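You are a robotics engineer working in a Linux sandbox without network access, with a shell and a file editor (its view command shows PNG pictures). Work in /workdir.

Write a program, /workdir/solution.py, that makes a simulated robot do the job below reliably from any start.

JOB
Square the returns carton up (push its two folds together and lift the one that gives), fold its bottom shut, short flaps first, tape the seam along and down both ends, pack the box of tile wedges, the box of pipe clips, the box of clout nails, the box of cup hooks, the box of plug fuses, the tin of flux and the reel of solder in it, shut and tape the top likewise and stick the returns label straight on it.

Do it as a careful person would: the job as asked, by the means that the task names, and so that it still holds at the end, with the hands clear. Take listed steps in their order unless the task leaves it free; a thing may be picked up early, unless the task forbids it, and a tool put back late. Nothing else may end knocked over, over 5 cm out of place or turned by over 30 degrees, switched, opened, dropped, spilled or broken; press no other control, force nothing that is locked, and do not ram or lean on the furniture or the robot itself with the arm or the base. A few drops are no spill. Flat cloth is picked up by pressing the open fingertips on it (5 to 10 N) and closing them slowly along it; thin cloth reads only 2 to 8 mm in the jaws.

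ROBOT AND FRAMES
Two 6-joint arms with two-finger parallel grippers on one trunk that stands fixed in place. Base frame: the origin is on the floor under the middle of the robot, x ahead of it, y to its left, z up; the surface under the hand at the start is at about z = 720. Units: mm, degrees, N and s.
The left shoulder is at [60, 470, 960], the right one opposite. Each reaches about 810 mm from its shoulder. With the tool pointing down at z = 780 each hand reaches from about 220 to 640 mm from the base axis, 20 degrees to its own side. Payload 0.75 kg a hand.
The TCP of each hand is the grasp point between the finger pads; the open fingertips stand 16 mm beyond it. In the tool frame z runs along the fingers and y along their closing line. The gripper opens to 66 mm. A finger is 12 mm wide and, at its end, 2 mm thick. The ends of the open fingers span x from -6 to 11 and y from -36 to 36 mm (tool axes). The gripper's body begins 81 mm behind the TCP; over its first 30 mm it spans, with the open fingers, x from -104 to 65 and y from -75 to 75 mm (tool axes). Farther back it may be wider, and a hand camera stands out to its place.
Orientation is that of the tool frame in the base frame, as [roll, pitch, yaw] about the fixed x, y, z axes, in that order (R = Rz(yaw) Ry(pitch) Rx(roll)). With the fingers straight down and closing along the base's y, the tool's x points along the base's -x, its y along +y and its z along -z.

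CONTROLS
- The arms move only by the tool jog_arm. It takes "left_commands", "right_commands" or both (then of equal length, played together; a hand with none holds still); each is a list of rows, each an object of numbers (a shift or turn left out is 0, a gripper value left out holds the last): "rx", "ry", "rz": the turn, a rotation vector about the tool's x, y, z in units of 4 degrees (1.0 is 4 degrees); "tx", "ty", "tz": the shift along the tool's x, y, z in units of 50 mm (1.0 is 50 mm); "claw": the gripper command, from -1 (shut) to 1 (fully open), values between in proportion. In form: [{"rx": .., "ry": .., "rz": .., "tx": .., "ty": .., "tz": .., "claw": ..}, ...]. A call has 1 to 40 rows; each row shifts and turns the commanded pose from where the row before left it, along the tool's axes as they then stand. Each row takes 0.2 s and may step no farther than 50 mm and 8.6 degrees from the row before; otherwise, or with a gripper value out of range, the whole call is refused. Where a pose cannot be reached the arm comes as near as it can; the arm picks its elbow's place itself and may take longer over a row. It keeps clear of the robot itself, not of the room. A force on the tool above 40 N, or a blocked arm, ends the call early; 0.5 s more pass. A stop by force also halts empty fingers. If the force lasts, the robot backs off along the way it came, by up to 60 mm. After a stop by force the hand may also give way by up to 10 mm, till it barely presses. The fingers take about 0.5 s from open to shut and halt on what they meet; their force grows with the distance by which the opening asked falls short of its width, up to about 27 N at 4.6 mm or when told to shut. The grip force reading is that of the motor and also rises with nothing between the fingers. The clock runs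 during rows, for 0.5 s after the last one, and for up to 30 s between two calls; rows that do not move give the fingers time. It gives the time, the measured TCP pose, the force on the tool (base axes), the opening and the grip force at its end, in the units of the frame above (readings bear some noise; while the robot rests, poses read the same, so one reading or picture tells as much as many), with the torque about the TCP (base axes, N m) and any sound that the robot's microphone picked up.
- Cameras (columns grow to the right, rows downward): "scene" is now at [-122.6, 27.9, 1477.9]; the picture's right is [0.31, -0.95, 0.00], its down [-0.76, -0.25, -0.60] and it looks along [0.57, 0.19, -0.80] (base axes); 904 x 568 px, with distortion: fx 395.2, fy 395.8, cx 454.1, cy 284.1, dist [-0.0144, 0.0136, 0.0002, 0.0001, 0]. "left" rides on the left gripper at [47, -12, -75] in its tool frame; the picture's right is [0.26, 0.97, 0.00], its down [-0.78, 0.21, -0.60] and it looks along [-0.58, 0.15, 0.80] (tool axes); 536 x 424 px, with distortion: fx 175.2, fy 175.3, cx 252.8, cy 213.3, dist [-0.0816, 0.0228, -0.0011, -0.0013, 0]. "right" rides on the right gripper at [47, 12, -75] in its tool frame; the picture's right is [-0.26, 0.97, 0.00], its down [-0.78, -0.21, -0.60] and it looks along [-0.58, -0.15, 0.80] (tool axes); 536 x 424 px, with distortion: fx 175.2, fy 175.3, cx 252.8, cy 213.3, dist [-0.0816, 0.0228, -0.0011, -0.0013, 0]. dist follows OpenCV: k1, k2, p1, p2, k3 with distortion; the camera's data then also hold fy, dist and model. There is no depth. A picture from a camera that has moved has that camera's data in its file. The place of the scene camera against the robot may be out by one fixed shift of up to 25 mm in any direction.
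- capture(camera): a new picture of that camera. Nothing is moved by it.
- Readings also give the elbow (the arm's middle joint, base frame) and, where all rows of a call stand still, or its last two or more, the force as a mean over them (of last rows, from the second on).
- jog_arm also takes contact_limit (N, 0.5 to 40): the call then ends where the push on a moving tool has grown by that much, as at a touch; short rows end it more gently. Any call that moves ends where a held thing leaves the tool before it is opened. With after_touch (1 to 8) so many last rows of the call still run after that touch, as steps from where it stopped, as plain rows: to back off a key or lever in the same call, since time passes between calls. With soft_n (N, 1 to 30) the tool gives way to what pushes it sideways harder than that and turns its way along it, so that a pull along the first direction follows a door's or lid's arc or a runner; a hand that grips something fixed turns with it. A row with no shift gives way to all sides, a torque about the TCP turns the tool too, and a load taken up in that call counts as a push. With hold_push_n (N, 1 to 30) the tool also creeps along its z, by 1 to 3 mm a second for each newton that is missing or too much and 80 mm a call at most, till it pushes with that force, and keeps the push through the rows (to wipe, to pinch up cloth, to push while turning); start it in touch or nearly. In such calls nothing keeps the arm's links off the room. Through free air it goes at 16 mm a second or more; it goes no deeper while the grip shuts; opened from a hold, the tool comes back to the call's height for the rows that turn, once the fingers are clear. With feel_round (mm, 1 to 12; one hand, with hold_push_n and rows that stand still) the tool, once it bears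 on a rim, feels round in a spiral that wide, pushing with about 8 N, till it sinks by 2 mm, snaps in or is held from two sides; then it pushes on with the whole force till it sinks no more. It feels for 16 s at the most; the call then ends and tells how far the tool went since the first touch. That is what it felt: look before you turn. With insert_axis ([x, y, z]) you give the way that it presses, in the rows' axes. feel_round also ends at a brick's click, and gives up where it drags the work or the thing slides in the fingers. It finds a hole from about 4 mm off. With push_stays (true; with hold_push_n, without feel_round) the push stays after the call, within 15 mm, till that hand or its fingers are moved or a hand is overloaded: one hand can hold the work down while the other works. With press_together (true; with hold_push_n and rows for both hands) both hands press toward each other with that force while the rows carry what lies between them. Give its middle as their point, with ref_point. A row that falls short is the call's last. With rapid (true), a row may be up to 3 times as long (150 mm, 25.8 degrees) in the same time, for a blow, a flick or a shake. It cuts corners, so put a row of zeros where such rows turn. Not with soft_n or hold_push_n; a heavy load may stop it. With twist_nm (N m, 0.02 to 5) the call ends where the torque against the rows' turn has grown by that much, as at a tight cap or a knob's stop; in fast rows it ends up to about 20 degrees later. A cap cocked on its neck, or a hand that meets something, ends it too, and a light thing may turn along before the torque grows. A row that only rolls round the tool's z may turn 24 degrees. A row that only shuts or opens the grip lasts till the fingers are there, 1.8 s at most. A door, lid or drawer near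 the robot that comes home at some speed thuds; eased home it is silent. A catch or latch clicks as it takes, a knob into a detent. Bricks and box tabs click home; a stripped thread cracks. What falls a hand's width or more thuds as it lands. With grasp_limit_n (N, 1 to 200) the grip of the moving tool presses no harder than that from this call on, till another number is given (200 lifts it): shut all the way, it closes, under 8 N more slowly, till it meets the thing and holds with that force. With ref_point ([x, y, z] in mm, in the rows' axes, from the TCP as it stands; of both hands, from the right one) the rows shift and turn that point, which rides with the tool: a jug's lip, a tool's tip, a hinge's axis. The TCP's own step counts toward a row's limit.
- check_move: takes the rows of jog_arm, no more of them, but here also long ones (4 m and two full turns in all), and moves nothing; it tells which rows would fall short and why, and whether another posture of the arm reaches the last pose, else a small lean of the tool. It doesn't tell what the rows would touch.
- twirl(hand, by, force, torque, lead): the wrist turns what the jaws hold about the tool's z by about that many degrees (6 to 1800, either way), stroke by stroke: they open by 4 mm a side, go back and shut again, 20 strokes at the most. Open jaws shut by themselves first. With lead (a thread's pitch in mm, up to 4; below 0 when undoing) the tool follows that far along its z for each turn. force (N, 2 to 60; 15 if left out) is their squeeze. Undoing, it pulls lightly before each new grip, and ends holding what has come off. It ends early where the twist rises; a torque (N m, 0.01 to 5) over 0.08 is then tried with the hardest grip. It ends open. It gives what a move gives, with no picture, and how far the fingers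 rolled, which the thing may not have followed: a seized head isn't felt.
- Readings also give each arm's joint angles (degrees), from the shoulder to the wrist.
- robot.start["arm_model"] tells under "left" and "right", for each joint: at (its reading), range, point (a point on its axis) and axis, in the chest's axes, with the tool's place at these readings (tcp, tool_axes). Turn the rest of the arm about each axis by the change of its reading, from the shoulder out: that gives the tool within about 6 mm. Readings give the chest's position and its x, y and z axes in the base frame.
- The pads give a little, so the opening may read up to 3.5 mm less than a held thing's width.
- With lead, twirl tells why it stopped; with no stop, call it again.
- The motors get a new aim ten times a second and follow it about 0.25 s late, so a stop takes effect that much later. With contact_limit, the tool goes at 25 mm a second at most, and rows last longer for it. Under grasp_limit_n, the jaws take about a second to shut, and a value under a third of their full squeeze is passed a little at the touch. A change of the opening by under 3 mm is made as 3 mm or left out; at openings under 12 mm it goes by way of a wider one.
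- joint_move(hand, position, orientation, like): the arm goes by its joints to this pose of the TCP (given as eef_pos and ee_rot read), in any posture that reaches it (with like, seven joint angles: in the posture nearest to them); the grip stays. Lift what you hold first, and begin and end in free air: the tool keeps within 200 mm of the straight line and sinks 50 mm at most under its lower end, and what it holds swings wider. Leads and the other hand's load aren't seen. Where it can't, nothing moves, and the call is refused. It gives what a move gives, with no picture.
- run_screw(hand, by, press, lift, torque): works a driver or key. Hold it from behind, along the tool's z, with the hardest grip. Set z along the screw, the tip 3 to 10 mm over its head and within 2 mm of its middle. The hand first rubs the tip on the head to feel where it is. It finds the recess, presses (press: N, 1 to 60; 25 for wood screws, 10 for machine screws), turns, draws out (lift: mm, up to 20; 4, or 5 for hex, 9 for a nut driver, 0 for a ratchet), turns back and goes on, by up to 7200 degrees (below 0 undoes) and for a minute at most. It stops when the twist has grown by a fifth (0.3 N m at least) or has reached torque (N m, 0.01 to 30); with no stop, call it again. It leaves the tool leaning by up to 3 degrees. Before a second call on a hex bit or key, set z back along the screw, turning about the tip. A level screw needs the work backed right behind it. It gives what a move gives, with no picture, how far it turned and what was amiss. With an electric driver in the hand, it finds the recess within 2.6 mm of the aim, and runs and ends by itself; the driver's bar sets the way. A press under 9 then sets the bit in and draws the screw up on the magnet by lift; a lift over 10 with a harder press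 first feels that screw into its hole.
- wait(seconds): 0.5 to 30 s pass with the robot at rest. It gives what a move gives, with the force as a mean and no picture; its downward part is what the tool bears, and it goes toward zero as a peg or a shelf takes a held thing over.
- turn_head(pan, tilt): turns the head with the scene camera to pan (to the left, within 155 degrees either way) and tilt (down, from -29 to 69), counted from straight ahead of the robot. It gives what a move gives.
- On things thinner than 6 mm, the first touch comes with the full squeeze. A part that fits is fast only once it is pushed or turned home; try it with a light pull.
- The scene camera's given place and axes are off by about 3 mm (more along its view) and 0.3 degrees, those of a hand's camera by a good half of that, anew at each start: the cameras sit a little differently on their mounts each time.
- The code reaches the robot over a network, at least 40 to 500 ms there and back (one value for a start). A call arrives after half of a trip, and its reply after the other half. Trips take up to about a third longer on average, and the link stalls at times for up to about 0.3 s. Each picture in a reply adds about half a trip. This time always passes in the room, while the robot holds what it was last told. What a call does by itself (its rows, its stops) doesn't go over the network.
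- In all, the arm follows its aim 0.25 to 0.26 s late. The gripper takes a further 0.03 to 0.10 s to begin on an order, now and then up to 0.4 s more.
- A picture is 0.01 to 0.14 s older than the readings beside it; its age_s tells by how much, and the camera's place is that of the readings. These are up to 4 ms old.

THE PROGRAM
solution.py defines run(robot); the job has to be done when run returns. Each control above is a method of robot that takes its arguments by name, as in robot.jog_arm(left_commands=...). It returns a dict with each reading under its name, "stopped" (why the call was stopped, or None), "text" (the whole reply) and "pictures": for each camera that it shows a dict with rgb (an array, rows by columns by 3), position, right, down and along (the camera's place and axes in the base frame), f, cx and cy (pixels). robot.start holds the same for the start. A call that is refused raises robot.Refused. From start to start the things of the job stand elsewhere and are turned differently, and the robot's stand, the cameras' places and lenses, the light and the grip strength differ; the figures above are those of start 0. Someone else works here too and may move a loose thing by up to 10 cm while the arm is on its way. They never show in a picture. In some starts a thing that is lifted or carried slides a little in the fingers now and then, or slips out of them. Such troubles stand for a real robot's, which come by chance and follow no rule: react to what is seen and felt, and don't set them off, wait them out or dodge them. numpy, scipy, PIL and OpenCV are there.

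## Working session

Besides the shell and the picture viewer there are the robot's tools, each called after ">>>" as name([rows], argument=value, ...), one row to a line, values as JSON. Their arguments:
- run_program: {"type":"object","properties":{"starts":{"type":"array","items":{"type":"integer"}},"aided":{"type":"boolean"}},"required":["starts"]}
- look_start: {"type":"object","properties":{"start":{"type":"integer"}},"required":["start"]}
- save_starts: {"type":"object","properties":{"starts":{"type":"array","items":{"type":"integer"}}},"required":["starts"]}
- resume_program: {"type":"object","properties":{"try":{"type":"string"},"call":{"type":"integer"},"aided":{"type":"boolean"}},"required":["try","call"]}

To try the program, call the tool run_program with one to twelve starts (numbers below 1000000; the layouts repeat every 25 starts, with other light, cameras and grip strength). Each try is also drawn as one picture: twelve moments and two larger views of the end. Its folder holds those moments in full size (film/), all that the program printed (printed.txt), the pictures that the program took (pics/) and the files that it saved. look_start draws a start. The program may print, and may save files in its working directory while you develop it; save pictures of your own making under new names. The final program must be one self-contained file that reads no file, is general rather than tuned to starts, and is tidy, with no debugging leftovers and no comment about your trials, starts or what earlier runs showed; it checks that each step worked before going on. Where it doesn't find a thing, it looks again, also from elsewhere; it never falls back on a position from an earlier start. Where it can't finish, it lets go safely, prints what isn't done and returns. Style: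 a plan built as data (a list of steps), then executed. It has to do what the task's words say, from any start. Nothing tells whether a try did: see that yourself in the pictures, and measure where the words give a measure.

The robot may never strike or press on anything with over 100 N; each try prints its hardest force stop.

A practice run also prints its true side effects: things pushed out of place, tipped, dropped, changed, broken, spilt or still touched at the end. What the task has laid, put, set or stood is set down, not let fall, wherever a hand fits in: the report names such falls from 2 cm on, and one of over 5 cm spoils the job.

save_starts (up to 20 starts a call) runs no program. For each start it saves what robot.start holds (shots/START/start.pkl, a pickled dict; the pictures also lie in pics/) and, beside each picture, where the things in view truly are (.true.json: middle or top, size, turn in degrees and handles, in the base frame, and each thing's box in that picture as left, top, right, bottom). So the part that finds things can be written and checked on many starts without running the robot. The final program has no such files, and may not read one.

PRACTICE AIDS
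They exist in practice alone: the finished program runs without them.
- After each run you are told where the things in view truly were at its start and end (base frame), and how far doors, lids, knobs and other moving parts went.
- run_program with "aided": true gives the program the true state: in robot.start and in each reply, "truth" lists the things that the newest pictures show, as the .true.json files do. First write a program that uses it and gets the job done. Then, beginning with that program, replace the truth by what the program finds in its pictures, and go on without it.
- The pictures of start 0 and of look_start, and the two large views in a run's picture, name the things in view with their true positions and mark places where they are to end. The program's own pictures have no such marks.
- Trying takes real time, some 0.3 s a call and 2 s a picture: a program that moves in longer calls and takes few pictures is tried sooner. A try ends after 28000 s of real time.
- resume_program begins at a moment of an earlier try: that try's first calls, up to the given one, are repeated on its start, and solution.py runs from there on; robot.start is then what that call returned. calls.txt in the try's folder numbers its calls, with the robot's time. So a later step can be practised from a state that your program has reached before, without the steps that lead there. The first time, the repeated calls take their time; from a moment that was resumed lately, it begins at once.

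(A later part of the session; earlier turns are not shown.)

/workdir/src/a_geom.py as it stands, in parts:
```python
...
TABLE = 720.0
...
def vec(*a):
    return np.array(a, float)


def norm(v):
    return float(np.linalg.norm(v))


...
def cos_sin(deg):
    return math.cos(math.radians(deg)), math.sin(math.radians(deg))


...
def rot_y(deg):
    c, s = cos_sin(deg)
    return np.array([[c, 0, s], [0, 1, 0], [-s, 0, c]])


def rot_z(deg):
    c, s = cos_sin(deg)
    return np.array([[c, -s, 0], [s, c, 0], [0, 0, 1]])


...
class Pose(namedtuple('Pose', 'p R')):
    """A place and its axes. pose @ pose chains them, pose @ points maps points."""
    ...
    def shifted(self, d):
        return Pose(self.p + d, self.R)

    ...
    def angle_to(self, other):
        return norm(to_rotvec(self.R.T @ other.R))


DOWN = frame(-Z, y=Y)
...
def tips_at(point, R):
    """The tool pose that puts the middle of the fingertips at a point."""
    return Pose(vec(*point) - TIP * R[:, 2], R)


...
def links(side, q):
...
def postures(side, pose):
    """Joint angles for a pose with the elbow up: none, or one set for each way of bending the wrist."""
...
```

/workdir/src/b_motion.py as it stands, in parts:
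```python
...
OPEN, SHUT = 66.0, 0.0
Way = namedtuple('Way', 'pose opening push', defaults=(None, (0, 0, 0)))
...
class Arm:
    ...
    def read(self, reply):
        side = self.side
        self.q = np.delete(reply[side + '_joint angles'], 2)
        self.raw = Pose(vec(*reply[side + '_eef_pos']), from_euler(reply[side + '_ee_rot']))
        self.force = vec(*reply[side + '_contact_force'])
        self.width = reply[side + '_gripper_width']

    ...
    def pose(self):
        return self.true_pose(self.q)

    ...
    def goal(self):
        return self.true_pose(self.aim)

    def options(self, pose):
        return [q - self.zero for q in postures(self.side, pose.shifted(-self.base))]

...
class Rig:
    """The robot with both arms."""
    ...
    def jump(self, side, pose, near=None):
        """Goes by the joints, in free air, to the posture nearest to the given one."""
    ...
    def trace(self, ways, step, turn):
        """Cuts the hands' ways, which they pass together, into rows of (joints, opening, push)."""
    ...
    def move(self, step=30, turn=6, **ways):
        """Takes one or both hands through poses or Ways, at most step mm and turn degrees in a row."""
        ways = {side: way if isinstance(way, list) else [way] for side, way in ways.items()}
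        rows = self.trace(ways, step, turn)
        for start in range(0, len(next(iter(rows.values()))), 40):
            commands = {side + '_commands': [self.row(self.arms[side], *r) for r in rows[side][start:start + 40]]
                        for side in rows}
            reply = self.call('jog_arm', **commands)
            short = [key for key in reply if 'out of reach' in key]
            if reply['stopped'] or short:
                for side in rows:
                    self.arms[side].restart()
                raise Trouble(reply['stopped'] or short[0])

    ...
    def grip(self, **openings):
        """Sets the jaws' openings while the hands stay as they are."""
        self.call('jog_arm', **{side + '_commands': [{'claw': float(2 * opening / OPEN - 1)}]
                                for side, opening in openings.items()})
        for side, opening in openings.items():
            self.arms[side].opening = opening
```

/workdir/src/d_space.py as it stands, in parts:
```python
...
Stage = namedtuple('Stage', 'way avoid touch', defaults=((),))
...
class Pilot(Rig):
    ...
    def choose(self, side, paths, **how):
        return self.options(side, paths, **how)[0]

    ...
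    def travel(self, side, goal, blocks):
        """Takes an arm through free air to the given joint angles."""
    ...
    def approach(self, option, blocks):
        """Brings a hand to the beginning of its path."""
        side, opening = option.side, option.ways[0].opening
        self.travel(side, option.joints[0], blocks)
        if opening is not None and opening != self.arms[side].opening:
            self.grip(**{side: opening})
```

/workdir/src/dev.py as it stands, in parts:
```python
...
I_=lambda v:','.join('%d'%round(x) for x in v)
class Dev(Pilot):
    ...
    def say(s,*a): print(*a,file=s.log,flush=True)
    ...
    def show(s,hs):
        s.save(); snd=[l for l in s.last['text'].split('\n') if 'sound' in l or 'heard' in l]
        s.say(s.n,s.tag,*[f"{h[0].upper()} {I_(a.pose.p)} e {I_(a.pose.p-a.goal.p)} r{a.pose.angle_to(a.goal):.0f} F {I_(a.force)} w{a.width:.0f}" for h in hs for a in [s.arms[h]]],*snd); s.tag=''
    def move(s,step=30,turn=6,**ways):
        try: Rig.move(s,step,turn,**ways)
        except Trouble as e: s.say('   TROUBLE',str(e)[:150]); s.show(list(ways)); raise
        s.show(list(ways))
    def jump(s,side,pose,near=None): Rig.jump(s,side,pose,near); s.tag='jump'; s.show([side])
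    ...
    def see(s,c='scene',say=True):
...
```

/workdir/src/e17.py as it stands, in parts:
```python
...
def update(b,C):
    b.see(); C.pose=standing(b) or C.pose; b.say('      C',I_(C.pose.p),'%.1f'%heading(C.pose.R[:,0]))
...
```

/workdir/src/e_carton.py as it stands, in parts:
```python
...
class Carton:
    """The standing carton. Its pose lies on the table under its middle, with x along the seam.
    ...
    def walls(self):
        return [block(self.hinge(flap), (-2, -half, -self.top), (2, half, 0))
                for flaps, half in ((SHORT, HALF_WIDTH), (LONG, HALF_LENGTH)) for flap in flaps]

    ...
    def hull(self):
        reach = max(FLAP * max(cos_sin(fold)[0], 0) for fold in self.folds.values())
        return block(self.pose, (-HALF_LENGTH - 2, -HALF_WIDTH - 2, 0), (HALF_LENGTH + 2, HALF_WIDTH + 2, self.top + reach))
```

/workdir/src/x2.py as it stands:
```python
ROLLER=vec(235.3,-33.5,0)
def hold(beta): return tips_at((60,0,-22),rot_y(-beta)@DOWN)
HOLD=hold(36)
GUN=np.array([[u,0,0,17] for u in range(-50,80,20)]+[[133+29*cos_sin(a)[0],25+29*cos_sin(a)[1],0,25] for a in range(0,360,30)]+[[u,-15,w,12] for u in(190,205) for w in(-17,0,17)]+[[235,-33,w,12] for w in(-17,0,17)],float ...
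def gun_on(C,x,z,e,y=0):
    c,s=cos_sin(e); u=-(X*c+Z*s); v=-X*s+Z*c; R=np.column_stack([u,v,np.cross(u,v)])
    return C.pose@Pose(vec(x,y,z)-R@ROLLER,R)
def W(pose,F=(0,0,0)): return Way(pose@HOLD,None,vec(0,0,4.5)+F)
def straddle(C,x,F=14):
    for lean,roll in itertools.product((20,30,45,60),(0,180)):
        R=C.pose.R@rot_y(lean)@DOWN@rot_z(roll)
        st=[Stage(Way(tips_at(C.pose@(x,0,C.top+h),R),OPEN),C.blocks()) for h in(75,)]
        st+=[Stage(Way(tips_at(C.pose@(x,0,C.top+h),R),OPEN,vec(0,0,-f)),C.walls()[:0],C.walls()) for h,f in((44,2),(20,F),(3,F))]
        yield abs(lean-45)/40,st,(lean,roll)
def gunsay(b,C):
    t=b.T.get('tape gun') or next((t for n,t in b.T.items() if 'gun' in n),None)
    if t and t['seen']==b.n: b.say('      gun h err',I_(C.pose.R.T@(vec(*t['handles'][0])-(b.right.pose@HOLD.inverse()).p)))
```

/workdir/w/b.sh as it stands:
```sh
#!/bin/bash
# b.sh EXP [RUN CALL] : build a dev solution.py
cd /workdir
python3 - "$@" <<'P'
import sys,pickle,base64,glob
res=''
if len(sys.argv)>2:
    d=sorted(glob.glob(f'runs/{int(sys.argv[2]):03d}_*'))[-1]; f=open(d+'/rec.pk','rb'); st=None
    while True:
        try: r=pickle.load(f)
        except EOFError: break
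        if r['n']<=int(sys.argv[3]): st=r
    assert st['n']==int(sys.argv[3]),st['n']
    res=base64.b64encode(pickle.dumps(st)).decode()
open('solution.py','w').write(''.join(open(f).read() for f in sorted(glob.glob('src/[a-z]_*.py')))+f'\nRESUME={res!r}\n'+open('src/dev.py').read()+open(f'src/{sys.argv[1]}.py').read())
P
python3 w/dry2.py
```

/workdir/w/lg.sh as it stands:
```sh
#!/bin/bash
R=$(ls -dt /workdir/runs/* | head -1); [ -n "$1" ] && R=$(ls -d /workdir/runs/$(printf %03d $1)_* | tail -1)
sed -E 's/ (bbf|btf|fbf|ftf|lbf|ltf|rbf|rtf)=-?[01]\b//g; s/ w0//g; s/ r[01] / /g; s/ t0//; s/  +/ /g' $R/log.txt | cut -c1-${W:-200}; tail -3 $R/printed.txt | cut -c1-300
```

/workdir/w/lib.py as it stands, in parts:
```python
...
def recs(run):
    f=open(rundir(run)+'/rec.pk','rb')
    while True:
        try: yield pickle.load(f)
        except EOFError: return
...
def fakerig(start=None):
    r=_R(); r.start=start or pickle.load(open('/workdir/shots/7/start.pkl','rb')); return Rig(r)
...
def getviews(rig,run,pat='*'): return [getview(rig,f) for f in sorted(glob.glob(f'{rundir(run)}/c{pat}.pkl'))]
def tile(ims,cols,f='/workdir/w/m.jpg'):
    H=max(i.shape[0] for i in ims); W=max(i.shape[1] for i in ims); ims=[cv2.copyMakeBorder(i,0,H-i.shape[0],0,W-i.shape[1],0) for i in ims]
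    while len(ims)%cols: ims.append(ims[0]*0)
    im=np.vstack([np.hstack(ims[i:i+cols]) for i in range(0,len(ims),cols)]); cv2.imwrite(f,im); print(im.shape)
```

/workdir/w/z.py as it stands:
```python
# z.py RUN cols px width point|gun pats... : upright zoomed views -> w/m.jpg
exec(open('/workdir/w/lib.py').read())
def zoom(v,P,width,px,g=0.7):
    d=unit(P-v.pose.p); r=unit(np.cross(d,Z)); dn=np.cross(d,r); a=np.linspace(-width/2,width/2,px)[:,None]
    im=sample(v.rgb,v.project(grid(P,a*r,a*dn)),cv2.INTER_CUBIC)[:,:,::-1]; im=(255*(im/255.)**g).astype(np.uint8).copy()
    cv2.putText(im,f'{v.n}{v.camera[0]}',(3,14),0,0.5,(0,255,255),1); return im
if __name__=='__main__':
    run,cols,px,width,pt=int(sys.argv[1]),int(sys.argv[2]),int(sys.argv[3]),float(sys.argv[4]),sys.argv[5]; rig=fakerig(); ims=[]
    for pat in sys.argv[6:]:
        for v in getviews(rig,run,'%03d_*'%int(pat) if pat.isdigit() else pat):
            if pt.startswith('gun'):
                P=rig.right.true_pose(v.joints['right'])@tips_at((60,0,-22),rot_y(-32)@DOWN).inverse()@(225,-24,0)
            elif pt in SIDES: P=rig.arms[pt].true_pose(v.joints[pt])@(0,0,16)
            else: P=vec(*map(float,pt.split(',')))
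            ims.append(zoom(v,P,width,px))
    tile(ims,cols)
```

```bash
cd /workdir; cat > /tmp/t.py <<'E'
exec(open('/workdir/w/lib.py').read()); exec(open('src/x2.py').read())
def sh(n,P): print(n,P.p.round(),[q.round() for q in postures('right',P)])
for yaw in(-25,5,35):
    G0=Pose(vec(332,-548,749),rot_z(yaw))
    for be in(25,36): sh(f'pick {yaw} {be}',G0@hold(be)); sh(' lifted',G0.shifted(220*Z)@hold(be))
for seam in(120,135,160):
    C=Carton(Pose(vec(391,-110,TABLE),rot_z(seam)),189)
    for x,z,e in((-136,134,140),(-136,190,90),(-100,201,50),(100,201,50),(136,130,50),(136,130,0)): sh(f'{seam} {x} {e}',gun_on(C,x,z,e)@HOLD)
E
python3 /tmp/t.py | sed 's/array//g; s/\.//g; s/  */ /g'
```

```text
pick -25 25 [ 380 -570 742] [([ -15, 23, 142, -156, 10, 165]), ([-15, 23, 142, 24, -10, -15])]
 lifted [ 380 -570 962] [([-15, -15, 129, -6, 41, 14]), ([ -15, -15, 129, 174, -41, -166])]
pick -25 36 [ 378 -569 740] [([ -13, 27, 148, -166, 31, 178]), ([-13, 27, 148, 14, -31, -2])]
 lifted [ 378 -569 960] [([-13, -20, 138, -15, 27, 23]), ([ -13, -20, 138, 165, -27, -157])]
pick 5 25 [ 385 -543 742] [([ -19, 23, 141, 128, 12, -150]), ([-19, 23, 141, -52, -12, 30])]
 lifted [ 385 -543 962] [([-19, -15, 129, 14, 44, -32]), ([ -19, -15, 129, -166, -44, 148])]
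pick 5 36 [ 382 -544 740] [([ -22, 27, 147, 148, 31, -175]), ([-22, 27, 147, -32, -31, 5])]
 lifted [ 382 -544 960] [([-22, -19, 137, 30, 33, -48]), ([ -22, -19, 137, -150, -33, 132])]
pick 35 25 [ 376 -517 742] [([ -21, 24, 139, 84, 21, -137]), ([-21, 24, 139, -96, -21, 43])]
 lifted [ 376 -517 962] [([-21, -13, 127, 26, 54, -69]), ([ -21, -13, 127, -154, -54, 111])]
pick 35 36 [ 373 -519 740] [([ -28, 28, 142, 103, 33, -163]), ([-28, 28, 142, -77, -33, 17])]
 lifted [ 373 -519 960] [([-28, -14, 133, 42, 52, -87]), ([ -28, -14, 133, -138, -52, 93])]
120 -136 140 [ 548 -364 947] [([ -8, 22, 108, 86, 58, 111]), ([ -8, 22, 108, -94, -58, -69])]
120 -136 90 [ 484 -252 1095] [([ 26, -8, 108, 8, 26, 170]), ([ 26, -8, 108, -172, -26, -10])]
120 -100 50 [ 402 -111 1084] [([ 64, 6, 99, -68, 56, -135]), ([ 64, 6, 99, 112, -56, 45])]
120 100 50 [ 302 62 1084] [([ 83, 35, 55, -63, 79, -142]), ([ 83, 35, 55, 117, -79, 38])]
120 136 50 [ 284 93 1013] [([ 85, 44, 52, -64, 78, -135]), ([ 85, 44, 52, 116, -78, 45])]
120 136 0 [238 172 884] []
135 -136 140 [ 609 -315 947] [([ -3, 38, 79, 75, 69, 124]), ([ -3, 38, 79, -105, -69, -56])]
135 -136 90 [ 517 -223 1095] [([ 21, 2, 97, 35, 35, 136]), ([ 21, 2, 97, -145, -35, -44])]
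135 -100 50 [ 402 -109 1084] [([ 60, 0, 107, -68, 38, -143]), ([ 60, 0, 107, 112, -38, 37])]
135 100 50 [ 261 33 1084] [([ 86, 18, 83, -65, 64, -137]), ([ 86, 18, 83, 115, -64, 43])]
135 136 50 [ 235 58 1013] [([ 89, 26, 84, -69, 63, -126]), ([ 89, 26, 84, 111, -63, 54])]
135 136 0 [171 123 884] [([ 99, 68, 49, -90, 90, -153]), ([ 99, 68, 49, 90, -90, 27])]
160 -136 140 [ 675 -204 947] []
160 -136 90 [ 553 -159 1095] [([ 20, 22, 69, 47, 58, 115]), ([ 20, 22, 69, -133, -58, -65])]
160 -100 50 [ 401 -104 1084] [([ 48, -5, 112, -17, 10, 153]), ([ 48, -5, 112, 163, -10, -27])]
160 100 50 [ 213 -35 1084] [([ 85, -7, 115, -69, 38, -141]), ([ 85, -7, 115, 111, -38, 39])]
160 136 50 [ 179 -23 1013] [([ 91, 1, 120, -84, 40, -118]), ([ 91, 1, 120, 96, -40, 62])]
160 136 0 [ 93 8 884] [([ 110, 41, 109, -102, 83, -118]), ([110, 41, 109, 78, -83, 62])]
```

```bash
cd /workdir; cat src/x1.py src/x2.py > src/e17.py; cat >> src/e17.py <<'E'
def experiment(b):
    b.seam=135; b.left.load=b.right.load=None
    C=Carton(Pose(vec(391,-110,TABLE),rot_z(134.6)),189); C.folds={0:90,180:90,90:53,-90:53}
    G0=Pose(vec(332,-548,749),rot_z(5)); P=G0@hold(34)
    b.travel('right',b.right.options(P.shifted(50*Z))[1],[C.hull()]); b.grip(right=50)
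    l=b.choose('left',straddle(C,85)); b.say(l.tag,l.cost); b.approach(l,[C.hull()]); b.move(step=8,left=l.ways[1:]); update(b,C)
    b.move(step=15,right=P); b.grip(right=SHUT)
    b.move(step=15,right=[Way(P,None,vec(0,0,4.5)),Way(P.shifted(50*Z),None,vec(0,0,4.5))])
    Q=G0.shifted(240*Z)@HOLD; b.jump('right',Q,b.right.options(Q)[0]); b.see(); gunsay(b,C)
    Q=gun_on(C,-100,260,50)@HOLD; b.jump('right',Q,b.right.options(Q)[0]); b.see(); gunsay(b,C)
    b.move(right=W(gun_on(C,-100,215,50))); b.see('left')
    b.move(step=5,right=W(gun_on(C,-100,201,50),vec(0,0,-9))); b.see('left'); b.see(); gunsay(b,C)
    b.move(step=5,right=W(gun_on(C,-60,201,50),vec(0,0,-9))); b.see('left'); b.see()
    b.move(step=5,right=W(gun_on(C,-55,225,50))); b.see('left'); b.see()
E
w/b.sh e17 32 69
```

```text
dry ok
```

>>> resume_program(try="runs/032_start7", call=69, aided=true)

```text
start 7: the program ran to its end; ended at 214 s after 13 calls; force stops 0; side effects: returns back bottom is still touched; returns front bottom is still touched; returns gun is still touched; picture: runs/033_start7/film.png
truly, at the start (base frame, mm): returns carton middle [390.0, -75.0, 722.0], turned -90.0 degrees; box of tile wedges middle [391.0, 173.0, 738.0], turned -16.0 degrees; returns carton inside top [345.0, -75.0, 808.0], turned -90.0 degrees; box of pipe clips middle [247.0, 144.0, 737.0], turned -10.0 degrees; box of clout nails middle [556.0, 247.0, 736.0], turned 45.0 degrees; box of cup hooks middle [244.0, 295.0, 734.0], turned -54.0 degrees; box of plug fuses middle [572.0, -89.0, 731.0], turned -177.0 degrees; tin of flux middle [621.0, 72.0, 737.0], turned -66.0 degrees; reel of solder middle [452.0, 312.0, 734.0], turned -78.0 degrees; returns label middle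 [615.0, -395.0, 795.0], turned -90.0 degrees; returns carton front bottom flap middle [296.0, -75.0, 722.0], turned to 0.0 degrees (shut 90.0, open 0.0); returns carton left bottom flap middle [300.0, -40.0, 729.0], turned to 0.0 degrees (shut 90.0, open 0.0); returns carton left wall middle [390.0, -40.0, 729.0], turned to 2.0 degrees (shut 90.0, open 0.0); returns carton back bottom flap middle [296.0, -245.0, 732.0], turned to 0.0 degrees (shut 90.0, open 0.0); returns carton back wall middle [390.0, -245.0, 732.0], turned to 178.0 degrees (shut 90.0, open 0.0); returns carton left top flap middle [480.0, -40.0, 729.0], turned to 0.0 degrees (shut 90.0, open 0.0)
truly, at the end (base frame, mm): box of tile wedges middle [393.0, 177.0, 738.0], turned -15.0 degrees; returns carton inside top [390.0, -113.0, 901.0], turned 135.0 degrees; box of pipe clips middle [247.0, 144.0, 737.0], turned -10.0 degrees; box of clout nails middle [556.0, 247.0, 736.0], turned 45.0 degrees; box of cup hooks middle [244.0, 295.0, 734.0], turned -54.0 degrees; box of plug fuses middle [572.0, -89.0, 731.0], turned -177.0 degrees; tin of flux middle [621.0, 72.0, 737.0], turned -66.0 degrees; reel of solder middle [452.0, 312.0, 734.0], turned -78.0 degrees; returns label middle [615.0, -395.0, 795.0], turned -90.0 degrees; returns carton right bottom flap middle [332.0, -57.0, 903.0], turned to 90.0 degrees (shut 90.0, open 0.0); returns carton right wall middle [302.0, -26.0, 856.0], turned to 88.8 degrees (shut 90.0, open 0.0); red tape gun middle [424.0, -524.0, 798.0], turned 5.0 degrees; returns carton front bottom flap middle [421.0, -83.0, 907.0], turned to 90.3 degrees (shut 90.0, open 0.0); returns carton back bottom flap middle [357.0, -142.0, 907.0], turned to 90.3 degrees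 (shut 90.0, open 0.0); returns carton back wall middle [326.0, -173.0, 856.0], turned to 91.2 degrees (shut 90.0, open 0.0); returns carton right top flap middle [302.0, -26.0, 766.0], turned to -0.0 degrees (shut 90.0, open 0.0)
truly, parts that move: returns carton front bottom flap turns from 90 (shut) to 0 (open) degrees: 0 at the start, -0.4 to 90.3 on the way, 90.3 at the end; returns carton left bottom flap turns from 90 (shut) to 0 (open) degrees: 0 at the start, 0 to 147 on the way, 89.5 at the end; returns carton left wall turns from 90 (shut) to 0 (open) degrees: 2 at the start, 2 to 89.2 on the way, 89.2 at the end; returns carton back bottom flap turns from 90 (shut) to 0 (open) degrees: 0 at the start, -2.6 to 90.3 on the way, 90.3 at the end; returns carton back wall turns from 90 (shut) to 0 (open) degrees: 178 at the start, 89.9 to 178 on the way, 91.2 at the end; returns carton left top flap turns from 90 (shut) to 0 (open) degrees: 0 at the start, 0 to 0 on the way, -0 at the end; returns carton right bottom flap turns from 90 (shut) to 0 (open) degrees: -0 at the start, -0 to 138.8 on the way, 90 at the end; returns carton right wall turns from 90 (shut) to 0 (open) degrees: 88.1 at the start, 87.6 to 90.1 on the way, 88.8 at the end
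```

```bash
cd /workdir; w/lg.sh; python3 w/z.py 33 4 320 330 440,-160,950 '*_*'
```

```text
70 jump R 429,-410,900 e 0,0,0 F 0,1,2
71 jump R 383,-543,790 e 0,0,0 F 1,0,3
72 grip R 382,-543,790 e 0,0,-1 F 1,1,2 w50
(45, 0) 0.0
73 jump L 479,-21,1034 e -1,0,-1 F 5,-6,1
74 jump L 322,-41,995 e -1,0,0 F 2,-5,0
75 grip L 322,-41,996 e -1,0,1 F 1,-2,-1 w66
76 L 320,-39,920 e -3,3,-3 F -4,5,21 w65
 [77s] C 451,-52,856 y135 t90 bbf=90 bw=91 fbf=90 rbf=90 rw=89
 C 388,-113,720 134.6
78 R 382,-543,739 e -1,0,-1 F -1,0,3 w50
79 grip R 383,-544,739 e 0,0,-1 F -3,1,3 w22
80 R 383,-545,789 e 0,-1,-1 F 3,-2,-8 w22

 ^^^^^^^^^^^^^^^^^^^^^^^^^^^^^^^^^^^
 File "solution.py", line 794, in call
 s.n+=1; r=Rig.call(s,control,**k)
 ~~~~~~~~^^^^^^^^^^^^^^^
 File "solution.py", line 268, in call
 reply = getattr(self.robot, control)(**arguments)
 ~~~~~~~~~~~~^^
Refused: it found no way there; nothing moved

 [82s] C 451,-52,856 y135 t90 bbf=90 bw=91 fbf=90 gun 424,-524,798 t1 h333,-550,800 rbf=90 rw=89
(320, 1280, 3)
```

View /workdir/w/m.jpg

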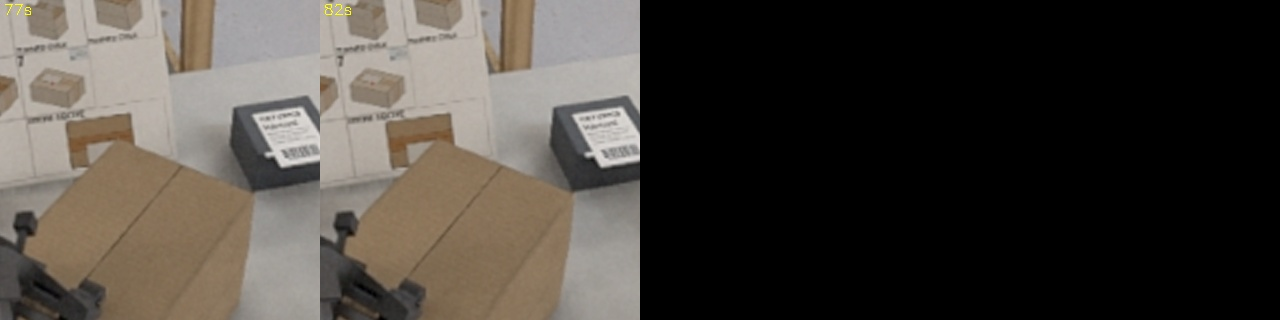

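```bash
cd /workdir; python3 - <<'P'
s=open('src/b_motion.py').read()
s=s.replace('''        rows = self.trace(ways, step, turn)
        for start''','''        self.play(self.trace(ways, step, turn))

    def swing(self, side, goal, push=(0, 0, 0), step=30, turn=5):
        """Takes an arm to the given joint angles, all joints at even pace."""
        start = self.arms[side].aim
        poses = [links(side, q).tool for q in np.linspace(start, goal, 9)]
        pace = max(max(norm(a.p - b.p) / step, a.angle_to(b) / turn) for a, b in zip(poses, poses[1:]))
        count = math.ceil(max(8 * pace, np.abs(goal - start).max() / 6, 1))
        self.play({side: [(q, None, vec(*push)) for q in np.linspace(start, goal, count + 1)[1:]]})

    def play(self, rows):
        for start''')
open('src/b_motion.py','w').write(s)
s=open('src/dev.py').read()
s=s.replace('''    def move(s,step=30,turn=6,**ways):
        try: Rig.move(s,step,turn,**ways)
        except Trouble as e: s.say('   TROUBLE',str(e)[:150]); s.show(list(ways)); raise
        s.show(list(ways))''','''    def play(s,rows):
        try: Rig.play(s,rows)
        except Trouble as e: s.say('   TROUBLE',str(e)[:150]); s.show(list(rows)); raise
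        s.show(list(rows))''')
s=s.replace("r{a.pose.angle_to(a.goal):.0f} F","r{a.pose.angle_to(a.goal):.0f}{' Q'+I_(a.q-a.aim) if np.abs(a.q-a.aim).max()>8 else ''} F")
open('src/dev.py','w').write(s)
P
cat src/x1.py src/x2.py > src/e18.py; cat >> src/e18.py <<'E'
def experiment(b):
    b.seam=135
    C=Carton(Pose(vec(388,-113,TABLE),rot_z(134.6)),189); C.folds={0:90,180:90,90:90,-90:90}
    G0=Pose(vec(332,-548,749),rot_z(5))
    Q=G0.shifted(240*Z)@HOLD; b.swing('right',b.right.options(Q)[0],4.5*Z,20,3); b.see(); gunsay(b,C)
    Q=gun_on(C,-100,260,50)@HOLD; b.swing('right',b.right.options(Q)[0],4.5*Z,20,3); b.see(); gunsay(b,C)
    b.move(right=W(gun_on(C,-100,215,50))); b.see('left')
    b.move(step=5,right=W(gun_on(C,-100,201,50),vec(0,0,-9))); b.see('left'); b.see(); gunsay(b,C)
    b.move(step=5,right=W(gun_on(C,-60,201,50),vec(0,0,-9))); b.see('left'); b.see()
    b.move(step=5,right=W(gun_on(C,-55,225,50))); b.see('left'); b.see()
E
w/b.sh e18 33 80; cat runs/033_start7/calls.txt | tail -5 | cut -c1-300
```

```text
dry ok
77 208.0 s capture
78 209.7 s jog_arm
79 211.4 s jog_arm
80 213.1 s jog_arm
81 213.6 s capture
```

>>> resume_program(try="runs/033_start7", call=80, aided=true)

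```text
start 7: the program ran to its end; ended at 247 s after 17 calls; force stops 0; side effects: returns back bottom is still touched; returns front bottom is still touched; returns gun is still touched; picture: runs/034_start7/film.png
truly, at the start (base frame, mm): returns carton middle [390.0, -75.0, 722.0], turned -90.0 degrees; box of tile wedges middle [391.0, 173.0, 738.0], turned -16.0 degrees; returns carton inside top [345.0, -75.0, 808.0], turned -90.0 degrees; box of pipe clips middle [247.0, 144.0, 737.0], turned -10.0 degrees; box of clout nails middle [556.0, 247.0, 736.0], turned 45.0 degrees; box of cup hooks middle [244.0, 295.0, 734.0], turned -54.0 degrees; box of plug fuses middle [572.0, -89.0, 731.0], turned -177.0 degrees; tin of flux middle [621.0, 72.0, 737.0], turned -66.0 degrees; reel of solder middle [452.0, 312.0, 734.0], turned -78.0 degrees; returns label middle [615.0, -395.0, 795.0], turned -90.0 degrees; returns carton front bottom flap middle [296.0, -75.0, 722.0], turned to 0.0 degrees (shut 90.0, open 0.0); returns carton left bottom flap middle [300.0, -40.0, 729.0], turned to 0.0 degrees (shut 90.0, open 0.0); returns carton left wall middle [390.0, -40.0, 729.0], turned to 2.0 degrees (shut 90.0, open 0.0); returns carton back bottom flap middle [296.0, -245.0, 732.0], turned to 0.0 degrees (shut 90.0, open 0.0); returns carton back wall middle [390.0, -245.0, 732.0], turned to 178.0 degrees (shut 90.0, open 0.0); returns carton left top flap middle [480.0, -40.0, 729.0], turned to 0.0 degrees (shut 90.0, open 0.0)
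truly, at the end (base frame, mm): returns carton middle [451.0, -53.0, 856.0], turned 135.0 degrees; box of tile wedges middle [393.0, 177.0, 738.0], turned -15.0 degrees; returns carton inside top [389.0, -114.0, 901.0], turned 135.0 degrees; box of pipe clips middle [247.0, 144.0, 737.0], turned -10.0 degrees; box of clout nails middle [556.0, 247.0, 736.0], turned 45.0 degrees; box of cup hooks middle [244.0, 295.0, 734.0], turned -54.0 degrees; tin of flux middle [621.0, 72.0, 737.0], turned -66.0 degrees; reel of solder middle [452.0, 312.0, 734.0], turned -78.0 degrees; returns carton right bottom flap middle [332.0, -58.0, 903.0], turned to 90.1 degrees (shut 90.0, open 0.0); returns carton right wall middle [302.0, -27.0, 856.0], turned to 88.7 degrees (shut 90.0, open 0.0); red tape gun middle [390.0, -117.0, 1081.0], turned -46.0 degrees; returns carton front bottom flap middle [420.0, -84.0, 907.0], turned to 90.3 degrees (shut 90.0, open 0.0); returns carton back bottom flap middle [356.0, -143.0, 907.0], turned to 90.3 degrees (shut 90.0, open 0.0); returns carton back wall middle [326.0, -174.0, 856.0], turned to 91.3 degrees (shut 90.0, open 0.0); returns carton right top flap middle [302.0, -27.0, 766.0], turned to -0.0 degrees (shut 90.0, open 0.0); returns carton left bottom flap middle [444.0, -168.0, 903.0], turned to 90.2 degrees (shut 90.0, open 0.0)
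truly, parts that move: returns carton front bottom flap turns from 90 (shut) to 0 (open) degrees: 0 at the start, 0 to 90.3 on the way, 90.3 at the end; returns carton left bottom flap turns from 90 (shut) to 0 (open) degrees: 0 at the start, 0 to 90.2 on the way, 90.2 at the end; returns carton left wall turns from 90 (shut) to 0 (open) degrees: 2 at the start, 2 to 2 on the way, 2 at the end; returns carton back bottom flap turns from 90 (shut) to 0 (open) degrees: 0 at the start, 0 to 90.3 on the way, 90.3 at the end; returns carton back wall turns from 90 (shut) to 0 (open) degrees: 178 at the start, 90.8 to 178 on the way, 91.3 at the end; returns carton left top flap turns from 90 (shut) to 0 (open) degrees: 0 at the start, 0 to 0 on the way, 0 at the end; returns carton right bottom flap turns from 90 (shut) to 0 (open) degrees: 88.1 at the start, 88.1 to 90.1 on the way, 90.1 at the end; returns carton right wall turns from 90 (shut) to 0 (open) degrees: 89.2 at the start, 88.7 to 89.2 on the way, 88.7 at the end
```

```bash
cd /workdir; w/lg.sh; python3 w/z.py 34 4 320 330 440,-160,950 '*_*'
```

```text
81 R 383,-545,980 e 0,-1,0 F 2,0,-6 w22
 [82s] C 451,-52,856 y135 t90 bbf=90 bw=91 fbf=90 gun 423,-523,992 t1 h332,-549,989 rbf=90 rw=89
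 gun h err 0,0,0
85 R 398,-110,1145 e -1,1,2 r2 F -1,-2,-5 w22
 [86s] C 451,-53,856 y135 t90 bbf=90 bw=91 fbf=90 gun 421,-148,1117 t91 h372,-96,1180 rbf=90 rw=89
 gun h err -3,-1,-5
87 R 397,-108,1098 e -2,3,0 r2 F 0,0,-2 w22
 [88l] C 451,-53,856 y135 t90 bbf=90 bw=91 fbf=90 gun 421,-146,1069 t90 h372,-94,1131 rbf=90 rw=89
89 R 397,-108,1082 e -2,4,-2 r3 F -1,1,7 w22 heard: rip
 [90l] C 451,-53,856 y135 t90 bbf=90 bw=91 fbf=90 gun 423,-147,1058 t89 h369,-92,1114 rbf=90 rw=89
 [91s] C 451,-53,856 y135 t90 bbf=90 bw=91 fbf=90 gun 423,-147,1058 t89 h369,-92,1114 rbf=90 rw=89
 gun h err -3,-1,-6
92 R 372,-84,1081 e 1,-1,-3 r3 F -1,-4,2 w22 heard: rip
 [93l] C 451,-53,856 y135 t90 bbf=90 bw=91 fbf=90 gun 397,-123,1057 t89 h344,-67,1112 rbf=90 rw=89
 [94s] C 451,-53,856 y135 t90 bbf=90 bw=91 fbf=90 gun 397,-123,1057 t89 h344,-67,1112 rbf=90 rw=89
95 R 367,-79,1108 e -1,0,0 r2 F 1,1,-6 w22
 [96l] C 451,-53,856 y135 t90 bbf=90 bw=91 fbf=90 gun 390,-117,1081 t90 h340,-64,1141 rbf=90 rw=89
 [97s] C 451,-53,856 y135 t90 bbf=90 bw=91 fbf=90 gun 390,-117,1081 t91 h340,-64,1141 rbf=90 rw=89
(960, 1280, 3)
```

View /workdir/w/m.jpg

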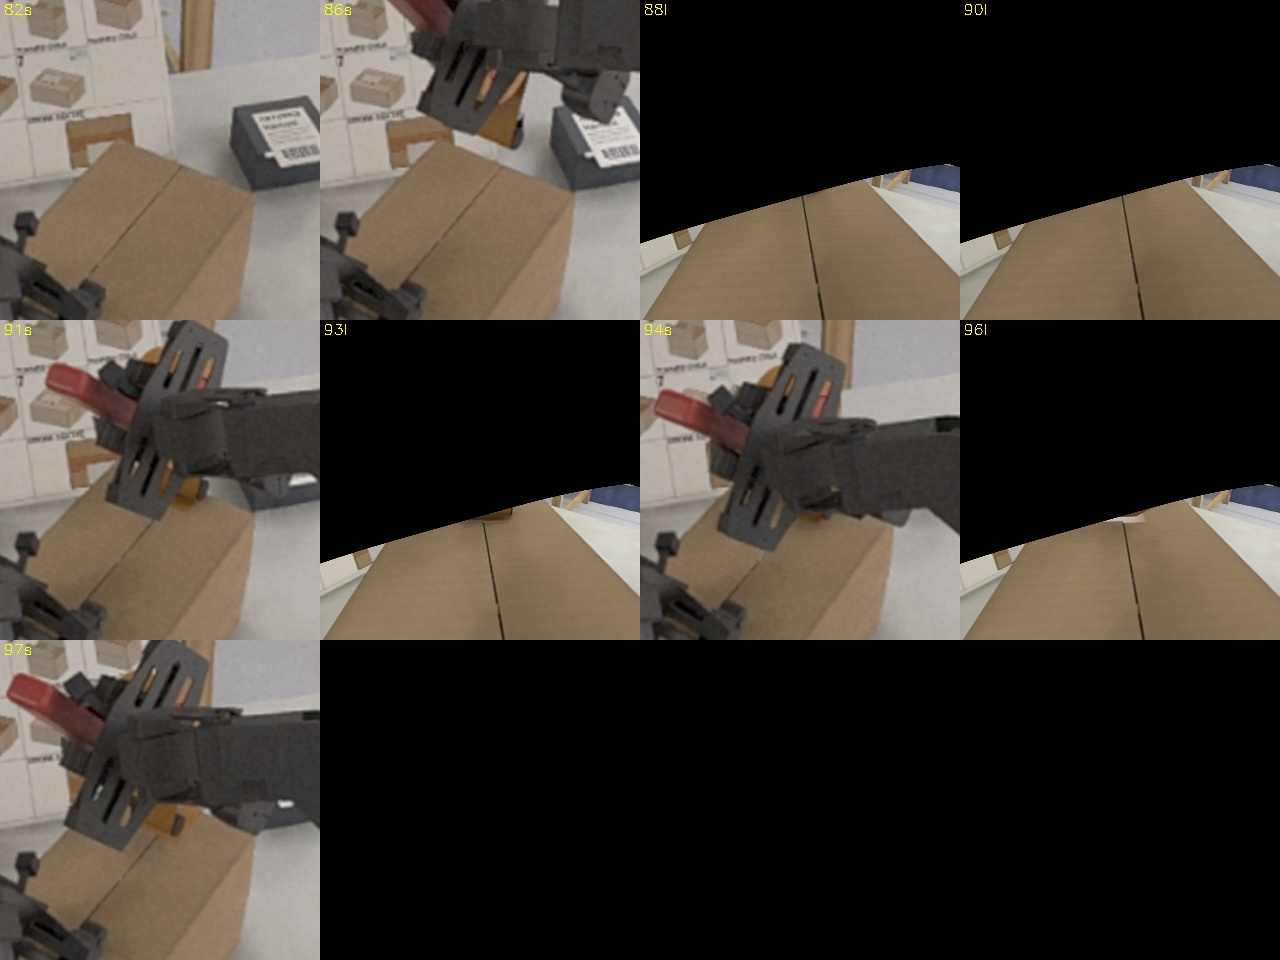

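```bash
cd /workdir
python3 - <<'P'
exec(open('/workdir/w/lib.py').read())
r=list(recs(34))
print([n for n in r[-1]['T'] if 'carton' not in n])
x=[k for k in r if k['n']==92][0]; print({k:v for k,v in x['last'].items() if 'left' not in k and 'right' not in k})
P
cat src/x1.py src/x2.py > src/e19.py; cat >> src/e19.py <<'E'
def aside(C,x,y,F=14):
    for lean,az,roll in itertools.product((45,60),(-30,-60,-90),(180,)):
        R=C.pose.R@rot_z(az)@rot_y(lean)@DOWN@rot_z(roll)
        st=[Stage(Way(tips_at(C.pose@(x,y,C.top+h),R),SHUT,vec(0,0,-f)),[],C.walls()) for h,f in((40,0),(8,0),(3,F))]
        yield abs(lean-50)/40+abs(az+90)/60,st,(lean,az,roll)
def experiment(b):
    b.seam=135
    C=Carton(Pose(vec(389,-114,TABLE),rot_z(134.6)),189); C.folds={0:90,180:90,90:90,-90:90}
    G=lambda x,z,e=50,F=(0,0,0):W(gun_on(C,x,z,e),C.pose.R@vec(*F))
    b.move(step=5,right=[G(-55,201,50,(0,0,-7)),G(-20,201,50,(2,0,-7))])
    b.move(left=[Way(b.left.goal),Way(b.left.goal.shifted(50*Z)),Way(b.left.goal.shifted(50*Z+C.pose.R@vec(30,-70,0)),SHUT)]); update(b,C)
    l=b.choose('left',aside(C,0,-68)); b.say(l.tag,l.cost); b.approach(l,[C.hull()]); b.move(step=8,left=l.ways[1:]); b.see('left')
    b.move(step=8,right=G(60,201,50,(2,0,-7))); b.see('left')
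    b.move(step=8,right=G(121,201,50,(2,0,-7))); b.see('left'); update(b,C)
    b.move(step=3,right=[G(124+12*cos_sin(a)[1],189+12*cos_sin(a)[0],50,(-5*cos_sin(a)[1],0,-5*cos_sin(a)[0]-1)) for a in(30,60,90)]); b.see('left'); b.see()
    for z in(170,150,130): b.move(step=4,right=G(136,z,50,(-5,0,-2))); b.see()
E
w/b.sh e19 34 97
```

```text
['box of tile wedges', 'box of pipe clips', 'box of clout nails', 'box of cup hooks', 'box of plug fuses', 'tin of flux', 'reel of solder', 'returns label', 'red tape gun', 'label feeder']
{'stopped': None, 'text': "t: 244.1\nleft_eef_pos: [319.5, -40.9, 920.1]\nleft_ee_rot: [173.0, -44.2, -37.8]\nleft_contact_force: [-2.4, 4.3, 18.2]\nleft_torque: [-0.1, -0.07, 0.02]\nleft_gripper_width: 65.2\nleft_grasp_force: 0.0\nleft_joint angles: [67.9, 24.2, 0.0, 95.1, -39.3, 22.5, -121.2]\nleft_elbow: [127.1, 306.1, 1209.1]\nright_eef_pos: [370.9, -91.3, 1076.0]\nright_ee_rot: [126.4, -35.7, 85.6]\nright_contact_force: [-0.8, -4.1, 1.8]\nright_torque: [-0.34, -0.39, 0.1]\nright_gripper_width: 21.8\nright_grasp_force: 32.8\nright_joint angles: [65.7, 1.2, 0.0, 105.5, -65.8, 44.5, -143.4]\nright_elbow: [87.1, -409.9, 1259.0]\nright joints allow a turn about the tool's z of: [310.0, -30.0]\nchest position: [-0.1, 0.1, 959.9]\nchest axes: [[1.0, 0.0, 0.0003], [0.0, 1.0, -0.0001], [-0.0003, 0.0001, 1.0]]\nhead pan, tilt: [-10.0, 50.0]\nheard: rip", 't': 244.1, 'chest position': [-0.1, 0.1, 959.9], 'chest axes': [[1.0, 0.0, 0.0003], [0.0, 1.0, -0.0001], [-0.0003, 0.0001, 1.0]], 'head pan, tilt': [-10.0, 50.0], 'heard': 'rip'}
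dry ok
```

>>> resume_program(try="runs/034_start7", call=97, aided=true)

```text
start 7: the program ran to its end; ended at 277 s after 22 calls; force stops 0; side effects: returns front bottom is still touched; returns gun is still touched; picture: runs/035_start7/film.png
truly, at the start (base frame, mm): returns carton middle [390.0, -75.0, 722.0], turned -90.0 degrees; box of tile wedges middle [391.0, 173.0, 738.0], turned -16.0 degrees; returns carton inside top [345.0, -75.0, 808.0], turned -90.0 degrees; box of pipe clips middle [247.0, 144.0, 737.0], turned -10.0 degrees; box of clout nails middle [556.0, 247.0, 736.0], turned 45.0 degrees; box of cup hooks middle [244.0, 295.0, 734.0], turned -54.0 degrees; box of plug fuses middle [572.0, -89.0, 731.0], turned -177.0 degrees; tin of flux middle [621.0, 72.0, 737.0], turned -66.0 degrees; reel of solder middle [452.0, 312.0, 734.0], turned -78.0 degrees; returns label middle [615.0, -395.0, 795.0], turned -90.0 degrees; returns carton front bottom flap middle [296.0, -75.0, 722.0], turned to 0.0 degrees (shut 90.0, open 0.0); returns carton left bottom flap middle [300.0, -40.0, 729.0], turned to 0.0 degrees (shut 90.0, open 0.0); returns carton left wall middle [390.0, -40.0, 729.0], turned to 2.0 degrees (shut 90.0, open 0.0); returns carton back bottom flap middle [296.0, -245.0, 732.0], turned to 0.0 degrees (shut 90.0, open 0.0); returns carton back wall middle [390.0, -245.0, 732.0], turned to 178.0 degrees (shut 90.0, open 0.0); returns carton left top flap middle [480.0, -40.0, 729.0], turned to 0.0 degrees (shut 90.0, open 0.0)
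truly, at the end (base frame, mm): returns carton middle [450.0, -53.0, 856.0], turned 135.0 degrees; box of tile wedges middle [393.0, 177.0, 738.0], turned -15.0 degrees; returns carton inside top [389.0, -115.0, 901.0], turned 135.0 degrees; box of pipe clips middle [247.0, 144.0, 737.0], turned -10.0 degrees; box of clout nails middle [556.0, 247.0, 736.0], turned 45.0 degrees; box of cup hooks middle [244.0, 295.0, 734.0], turned -54.0 degrees; box of plug fuses middle [572.0, -89.0, 731.0], turned -177.0 degrees; tin of flux middle [621.0, 72.0, 737.0], turned -66.0 degrees; reel of solder middle [452.0, 312.0, 734.0], turned -78.0 degrees; returns label middle [615.0, -395.0, 795.0], turned -90.0 degrees; returns carton front bottom flap middle [420.0, -84.0, 907.0], turned to 90.3 degrees (shut 90.0, open 0.0); red tape gun middle [245.0, 33.0, 1035.0], turned -46.0 degrees; returns carton right bottom flap middle [332.0, -59.0, 903.0], turned to 90.0 degrees (shut 90.0, open 0.0); returns carton left bottom flap middle [444.0, -168.0, 903.0], turned to 90.1 degrees (shut 90.0, open 0.0); returns carton back bottom flap middle [356.0, -143.0, 907.0], turned to 90.1 degrees (shut 90.0, open 0.0); returns carton right wall middle [301.0, -28.0, 856.0], turned to 88.7 degrees (shut 90.0, open 0.0)
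truly, parts that move: returns carton front bottom flap turns from 90 (shut) to 0 (open) degrees: 0 at the start, 0 to 90.3 on the way, 90.3 at the end; returns carton left bottom flap turns from 90 (shut) to 0 (open) degrees: 0 at the start, 0 to 90.1 on the way, 90.1 at the end; returns carton left wall turns from 90 (shut) to 0 (open) degrees: 2 at the start, 2 to 2 on the way, 2 at the end; returns carton back bottom flap turns from 90 (shut) to 0 (open) degrees: 0 at the start, 0 to 90.3 on the way, 90.1 at the end; returns carton back wall turns from 90 (shut) to 0 (open) degrees: 178 at the start, 91.2 to 178 on the way, 91.3 at the end; returns carton left top flap turns from 90 (shut) to 0 (open) degrees: 0 at the start, 0 to 0 on the way, 0 at the end; returns carton right bottom flap turns from 90 (shut) to 0 (open) degrees: 90 at the start, 90 to 90 on the way, 90 at the end; returns carton right wall turns from 90 (shut) to 0 (open) degrees: 88.8 at the start, 88.7 to 88.8 on the way, 88.7 at the end
```

```bash
cd /workdir; w/lg.sh; python3 w/z.py 35 4 320 380 370,-95,920 '*_*'
```

```text
98 R 339,-53,1080 e -5,2,-4 r2 F -1,-4,-1 w22 heard: rip, rip
99 L 353,30,972 e 1,1,-1 F 3,-4,-1
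 [100s] C 451,-52,856 y135 t90 bbf=90 fbf=90 gun 361,-88,1060 t89 h309,-34,1118 rbf=90 rw=89
 C 388,-113,720 134.6
(60, -60, 180) 1.05
101 jump L 403,69,945 e 1,1,-1 F -2,4,0
102 jump L 475,-13,1087 e 1,1,1 F -4,3,-1
103 jump L 441,-53,958 e 1,-1,1 F -5,5,0
104 L 440,-53,923 e -1,-1,3 F 2,-1,19
 [105l] C 452,-52,856 y135 t90 bbf=90 bw=91 fbf=90 gun 361,-87,1060 t89 h309,-33,1118 rbf=90 rw=89
106 R 281,5,1081 e -6,3,-3 r2 F 0,-4,0 w22 heard: rip, rip
 [107l] C 452,-52,856 y135 t90 bbf=90 bw=91 fbf=90 gun 304,-31,1059 t89 h251,24,1117 rbf=90 rw=89
108 R 232,50,1075 e -12,5,-9 F -1,-4,-4 w22 heard: rip
 [109l] C 452,-52,856 y135 t90 bbf=90 bw=91 fbf=90 gun 254,15,1050 t89 h203,68,1111 rbf=90 rw=89
 [110s] C 452,-52,856 y135 t90 bbf=90 bw=91 fbf=90 gun 254,15,1050 t89 h203,68,1111 lbf=90
 C 390,-112,720 134.6
111 R 242,55,1072 e 7,-3,0 r3 F -1,0,-3 w22
 [112l] C 452,-52,856 y135 t90 bbf=90 bw=91 fbf=90 gun 262,19,1048 t91 h215,72,1111 lbf=90
 [113s] C 452,-52,856 y135 t90 bbf=90 bw=91 fbf=90 gun 262,19,1048 t91 h215,72,1111 lbf=90
114 R 237,59,1067 e 1,1,13 r2 F -4,4,8 w22 heard: rip
 [115s] C 452,-52,856 y135 t90 bbf=90 bw=91 fbf=90 gun 258,24,1043 t90 h208,78,1103 lbf=90
116 R 230,65,1060 e -6,7,27 r4 F -5,8,15 w22
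 [117s] C 452,-52,856 y135 t90 bbf=90 fbf=90 gun 252,29,1039 t90 h198,85,1095 lbf=90 rbf=90 rw=89
118 R 222,69,1053 e -14,11,40 r7 F -7,9,20 w22
 [119s] C 450,-53,856 y135 t90 bbf=90 fbf=90 gun 245,33,1035 t90 h189,91,1086 lbf=90 rbf=90 rw=89
(960, 1280, 3)
```

View /workdir/w/m.jpg

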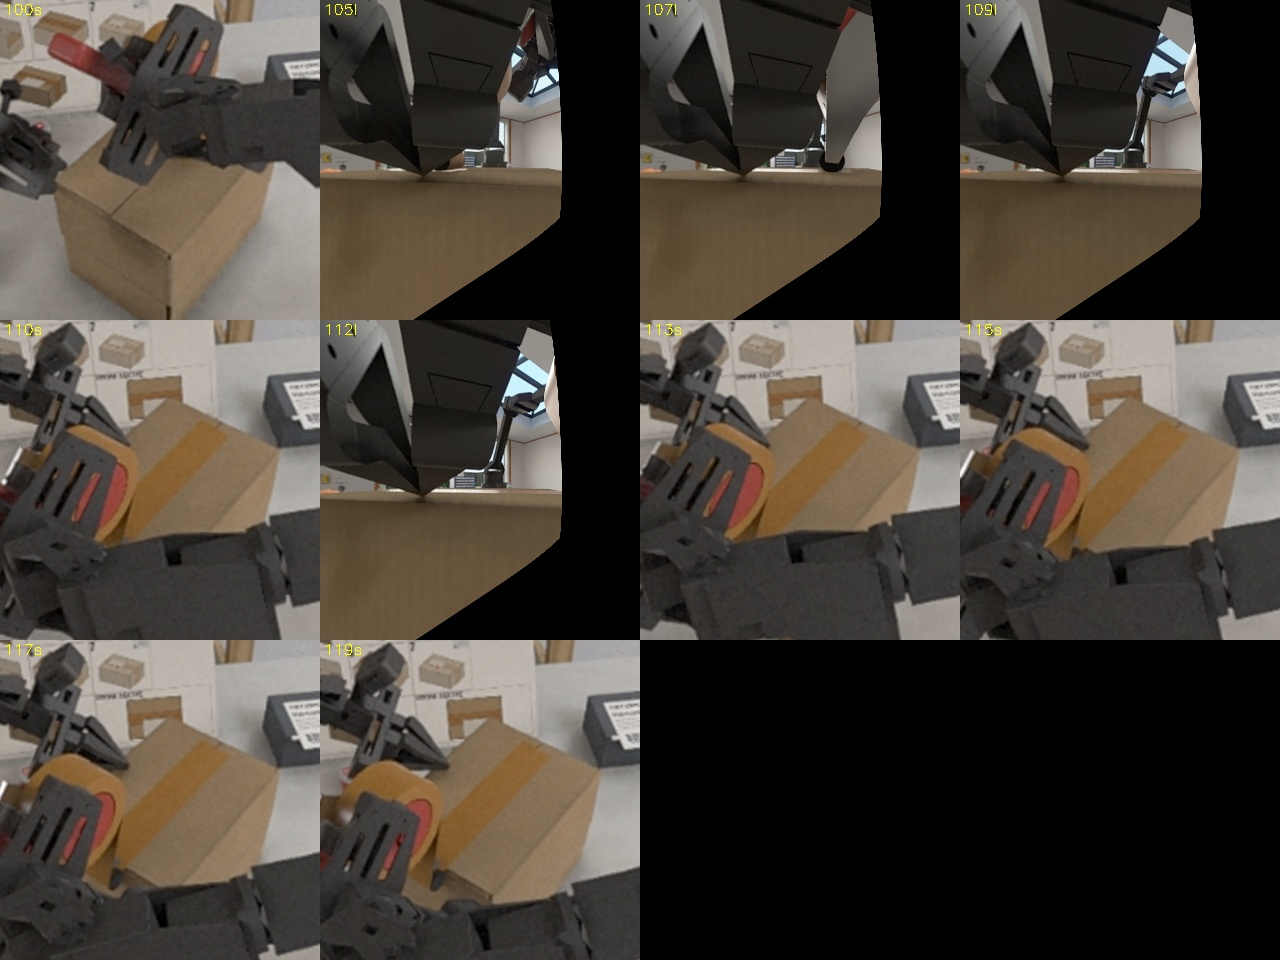

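```bash
cd /workdir; python3 - <<'P'
exec(open('/workdir/w/z.py').read().split("if __name__")[0])
rig=fakerig(); ims=[zoom(getviews(rig,35,'119_*')[0],vec(305,-25,915),130,420),zoom(getviews(rig,35,'107_*')[0],vec(345,-68,950),150,420),zoom(getviews(rig,34,'097_*')[0],vec(425,-150,935),130,420)]
tile(ims,3)
P
```

```text
(420, 1260, 3)
```

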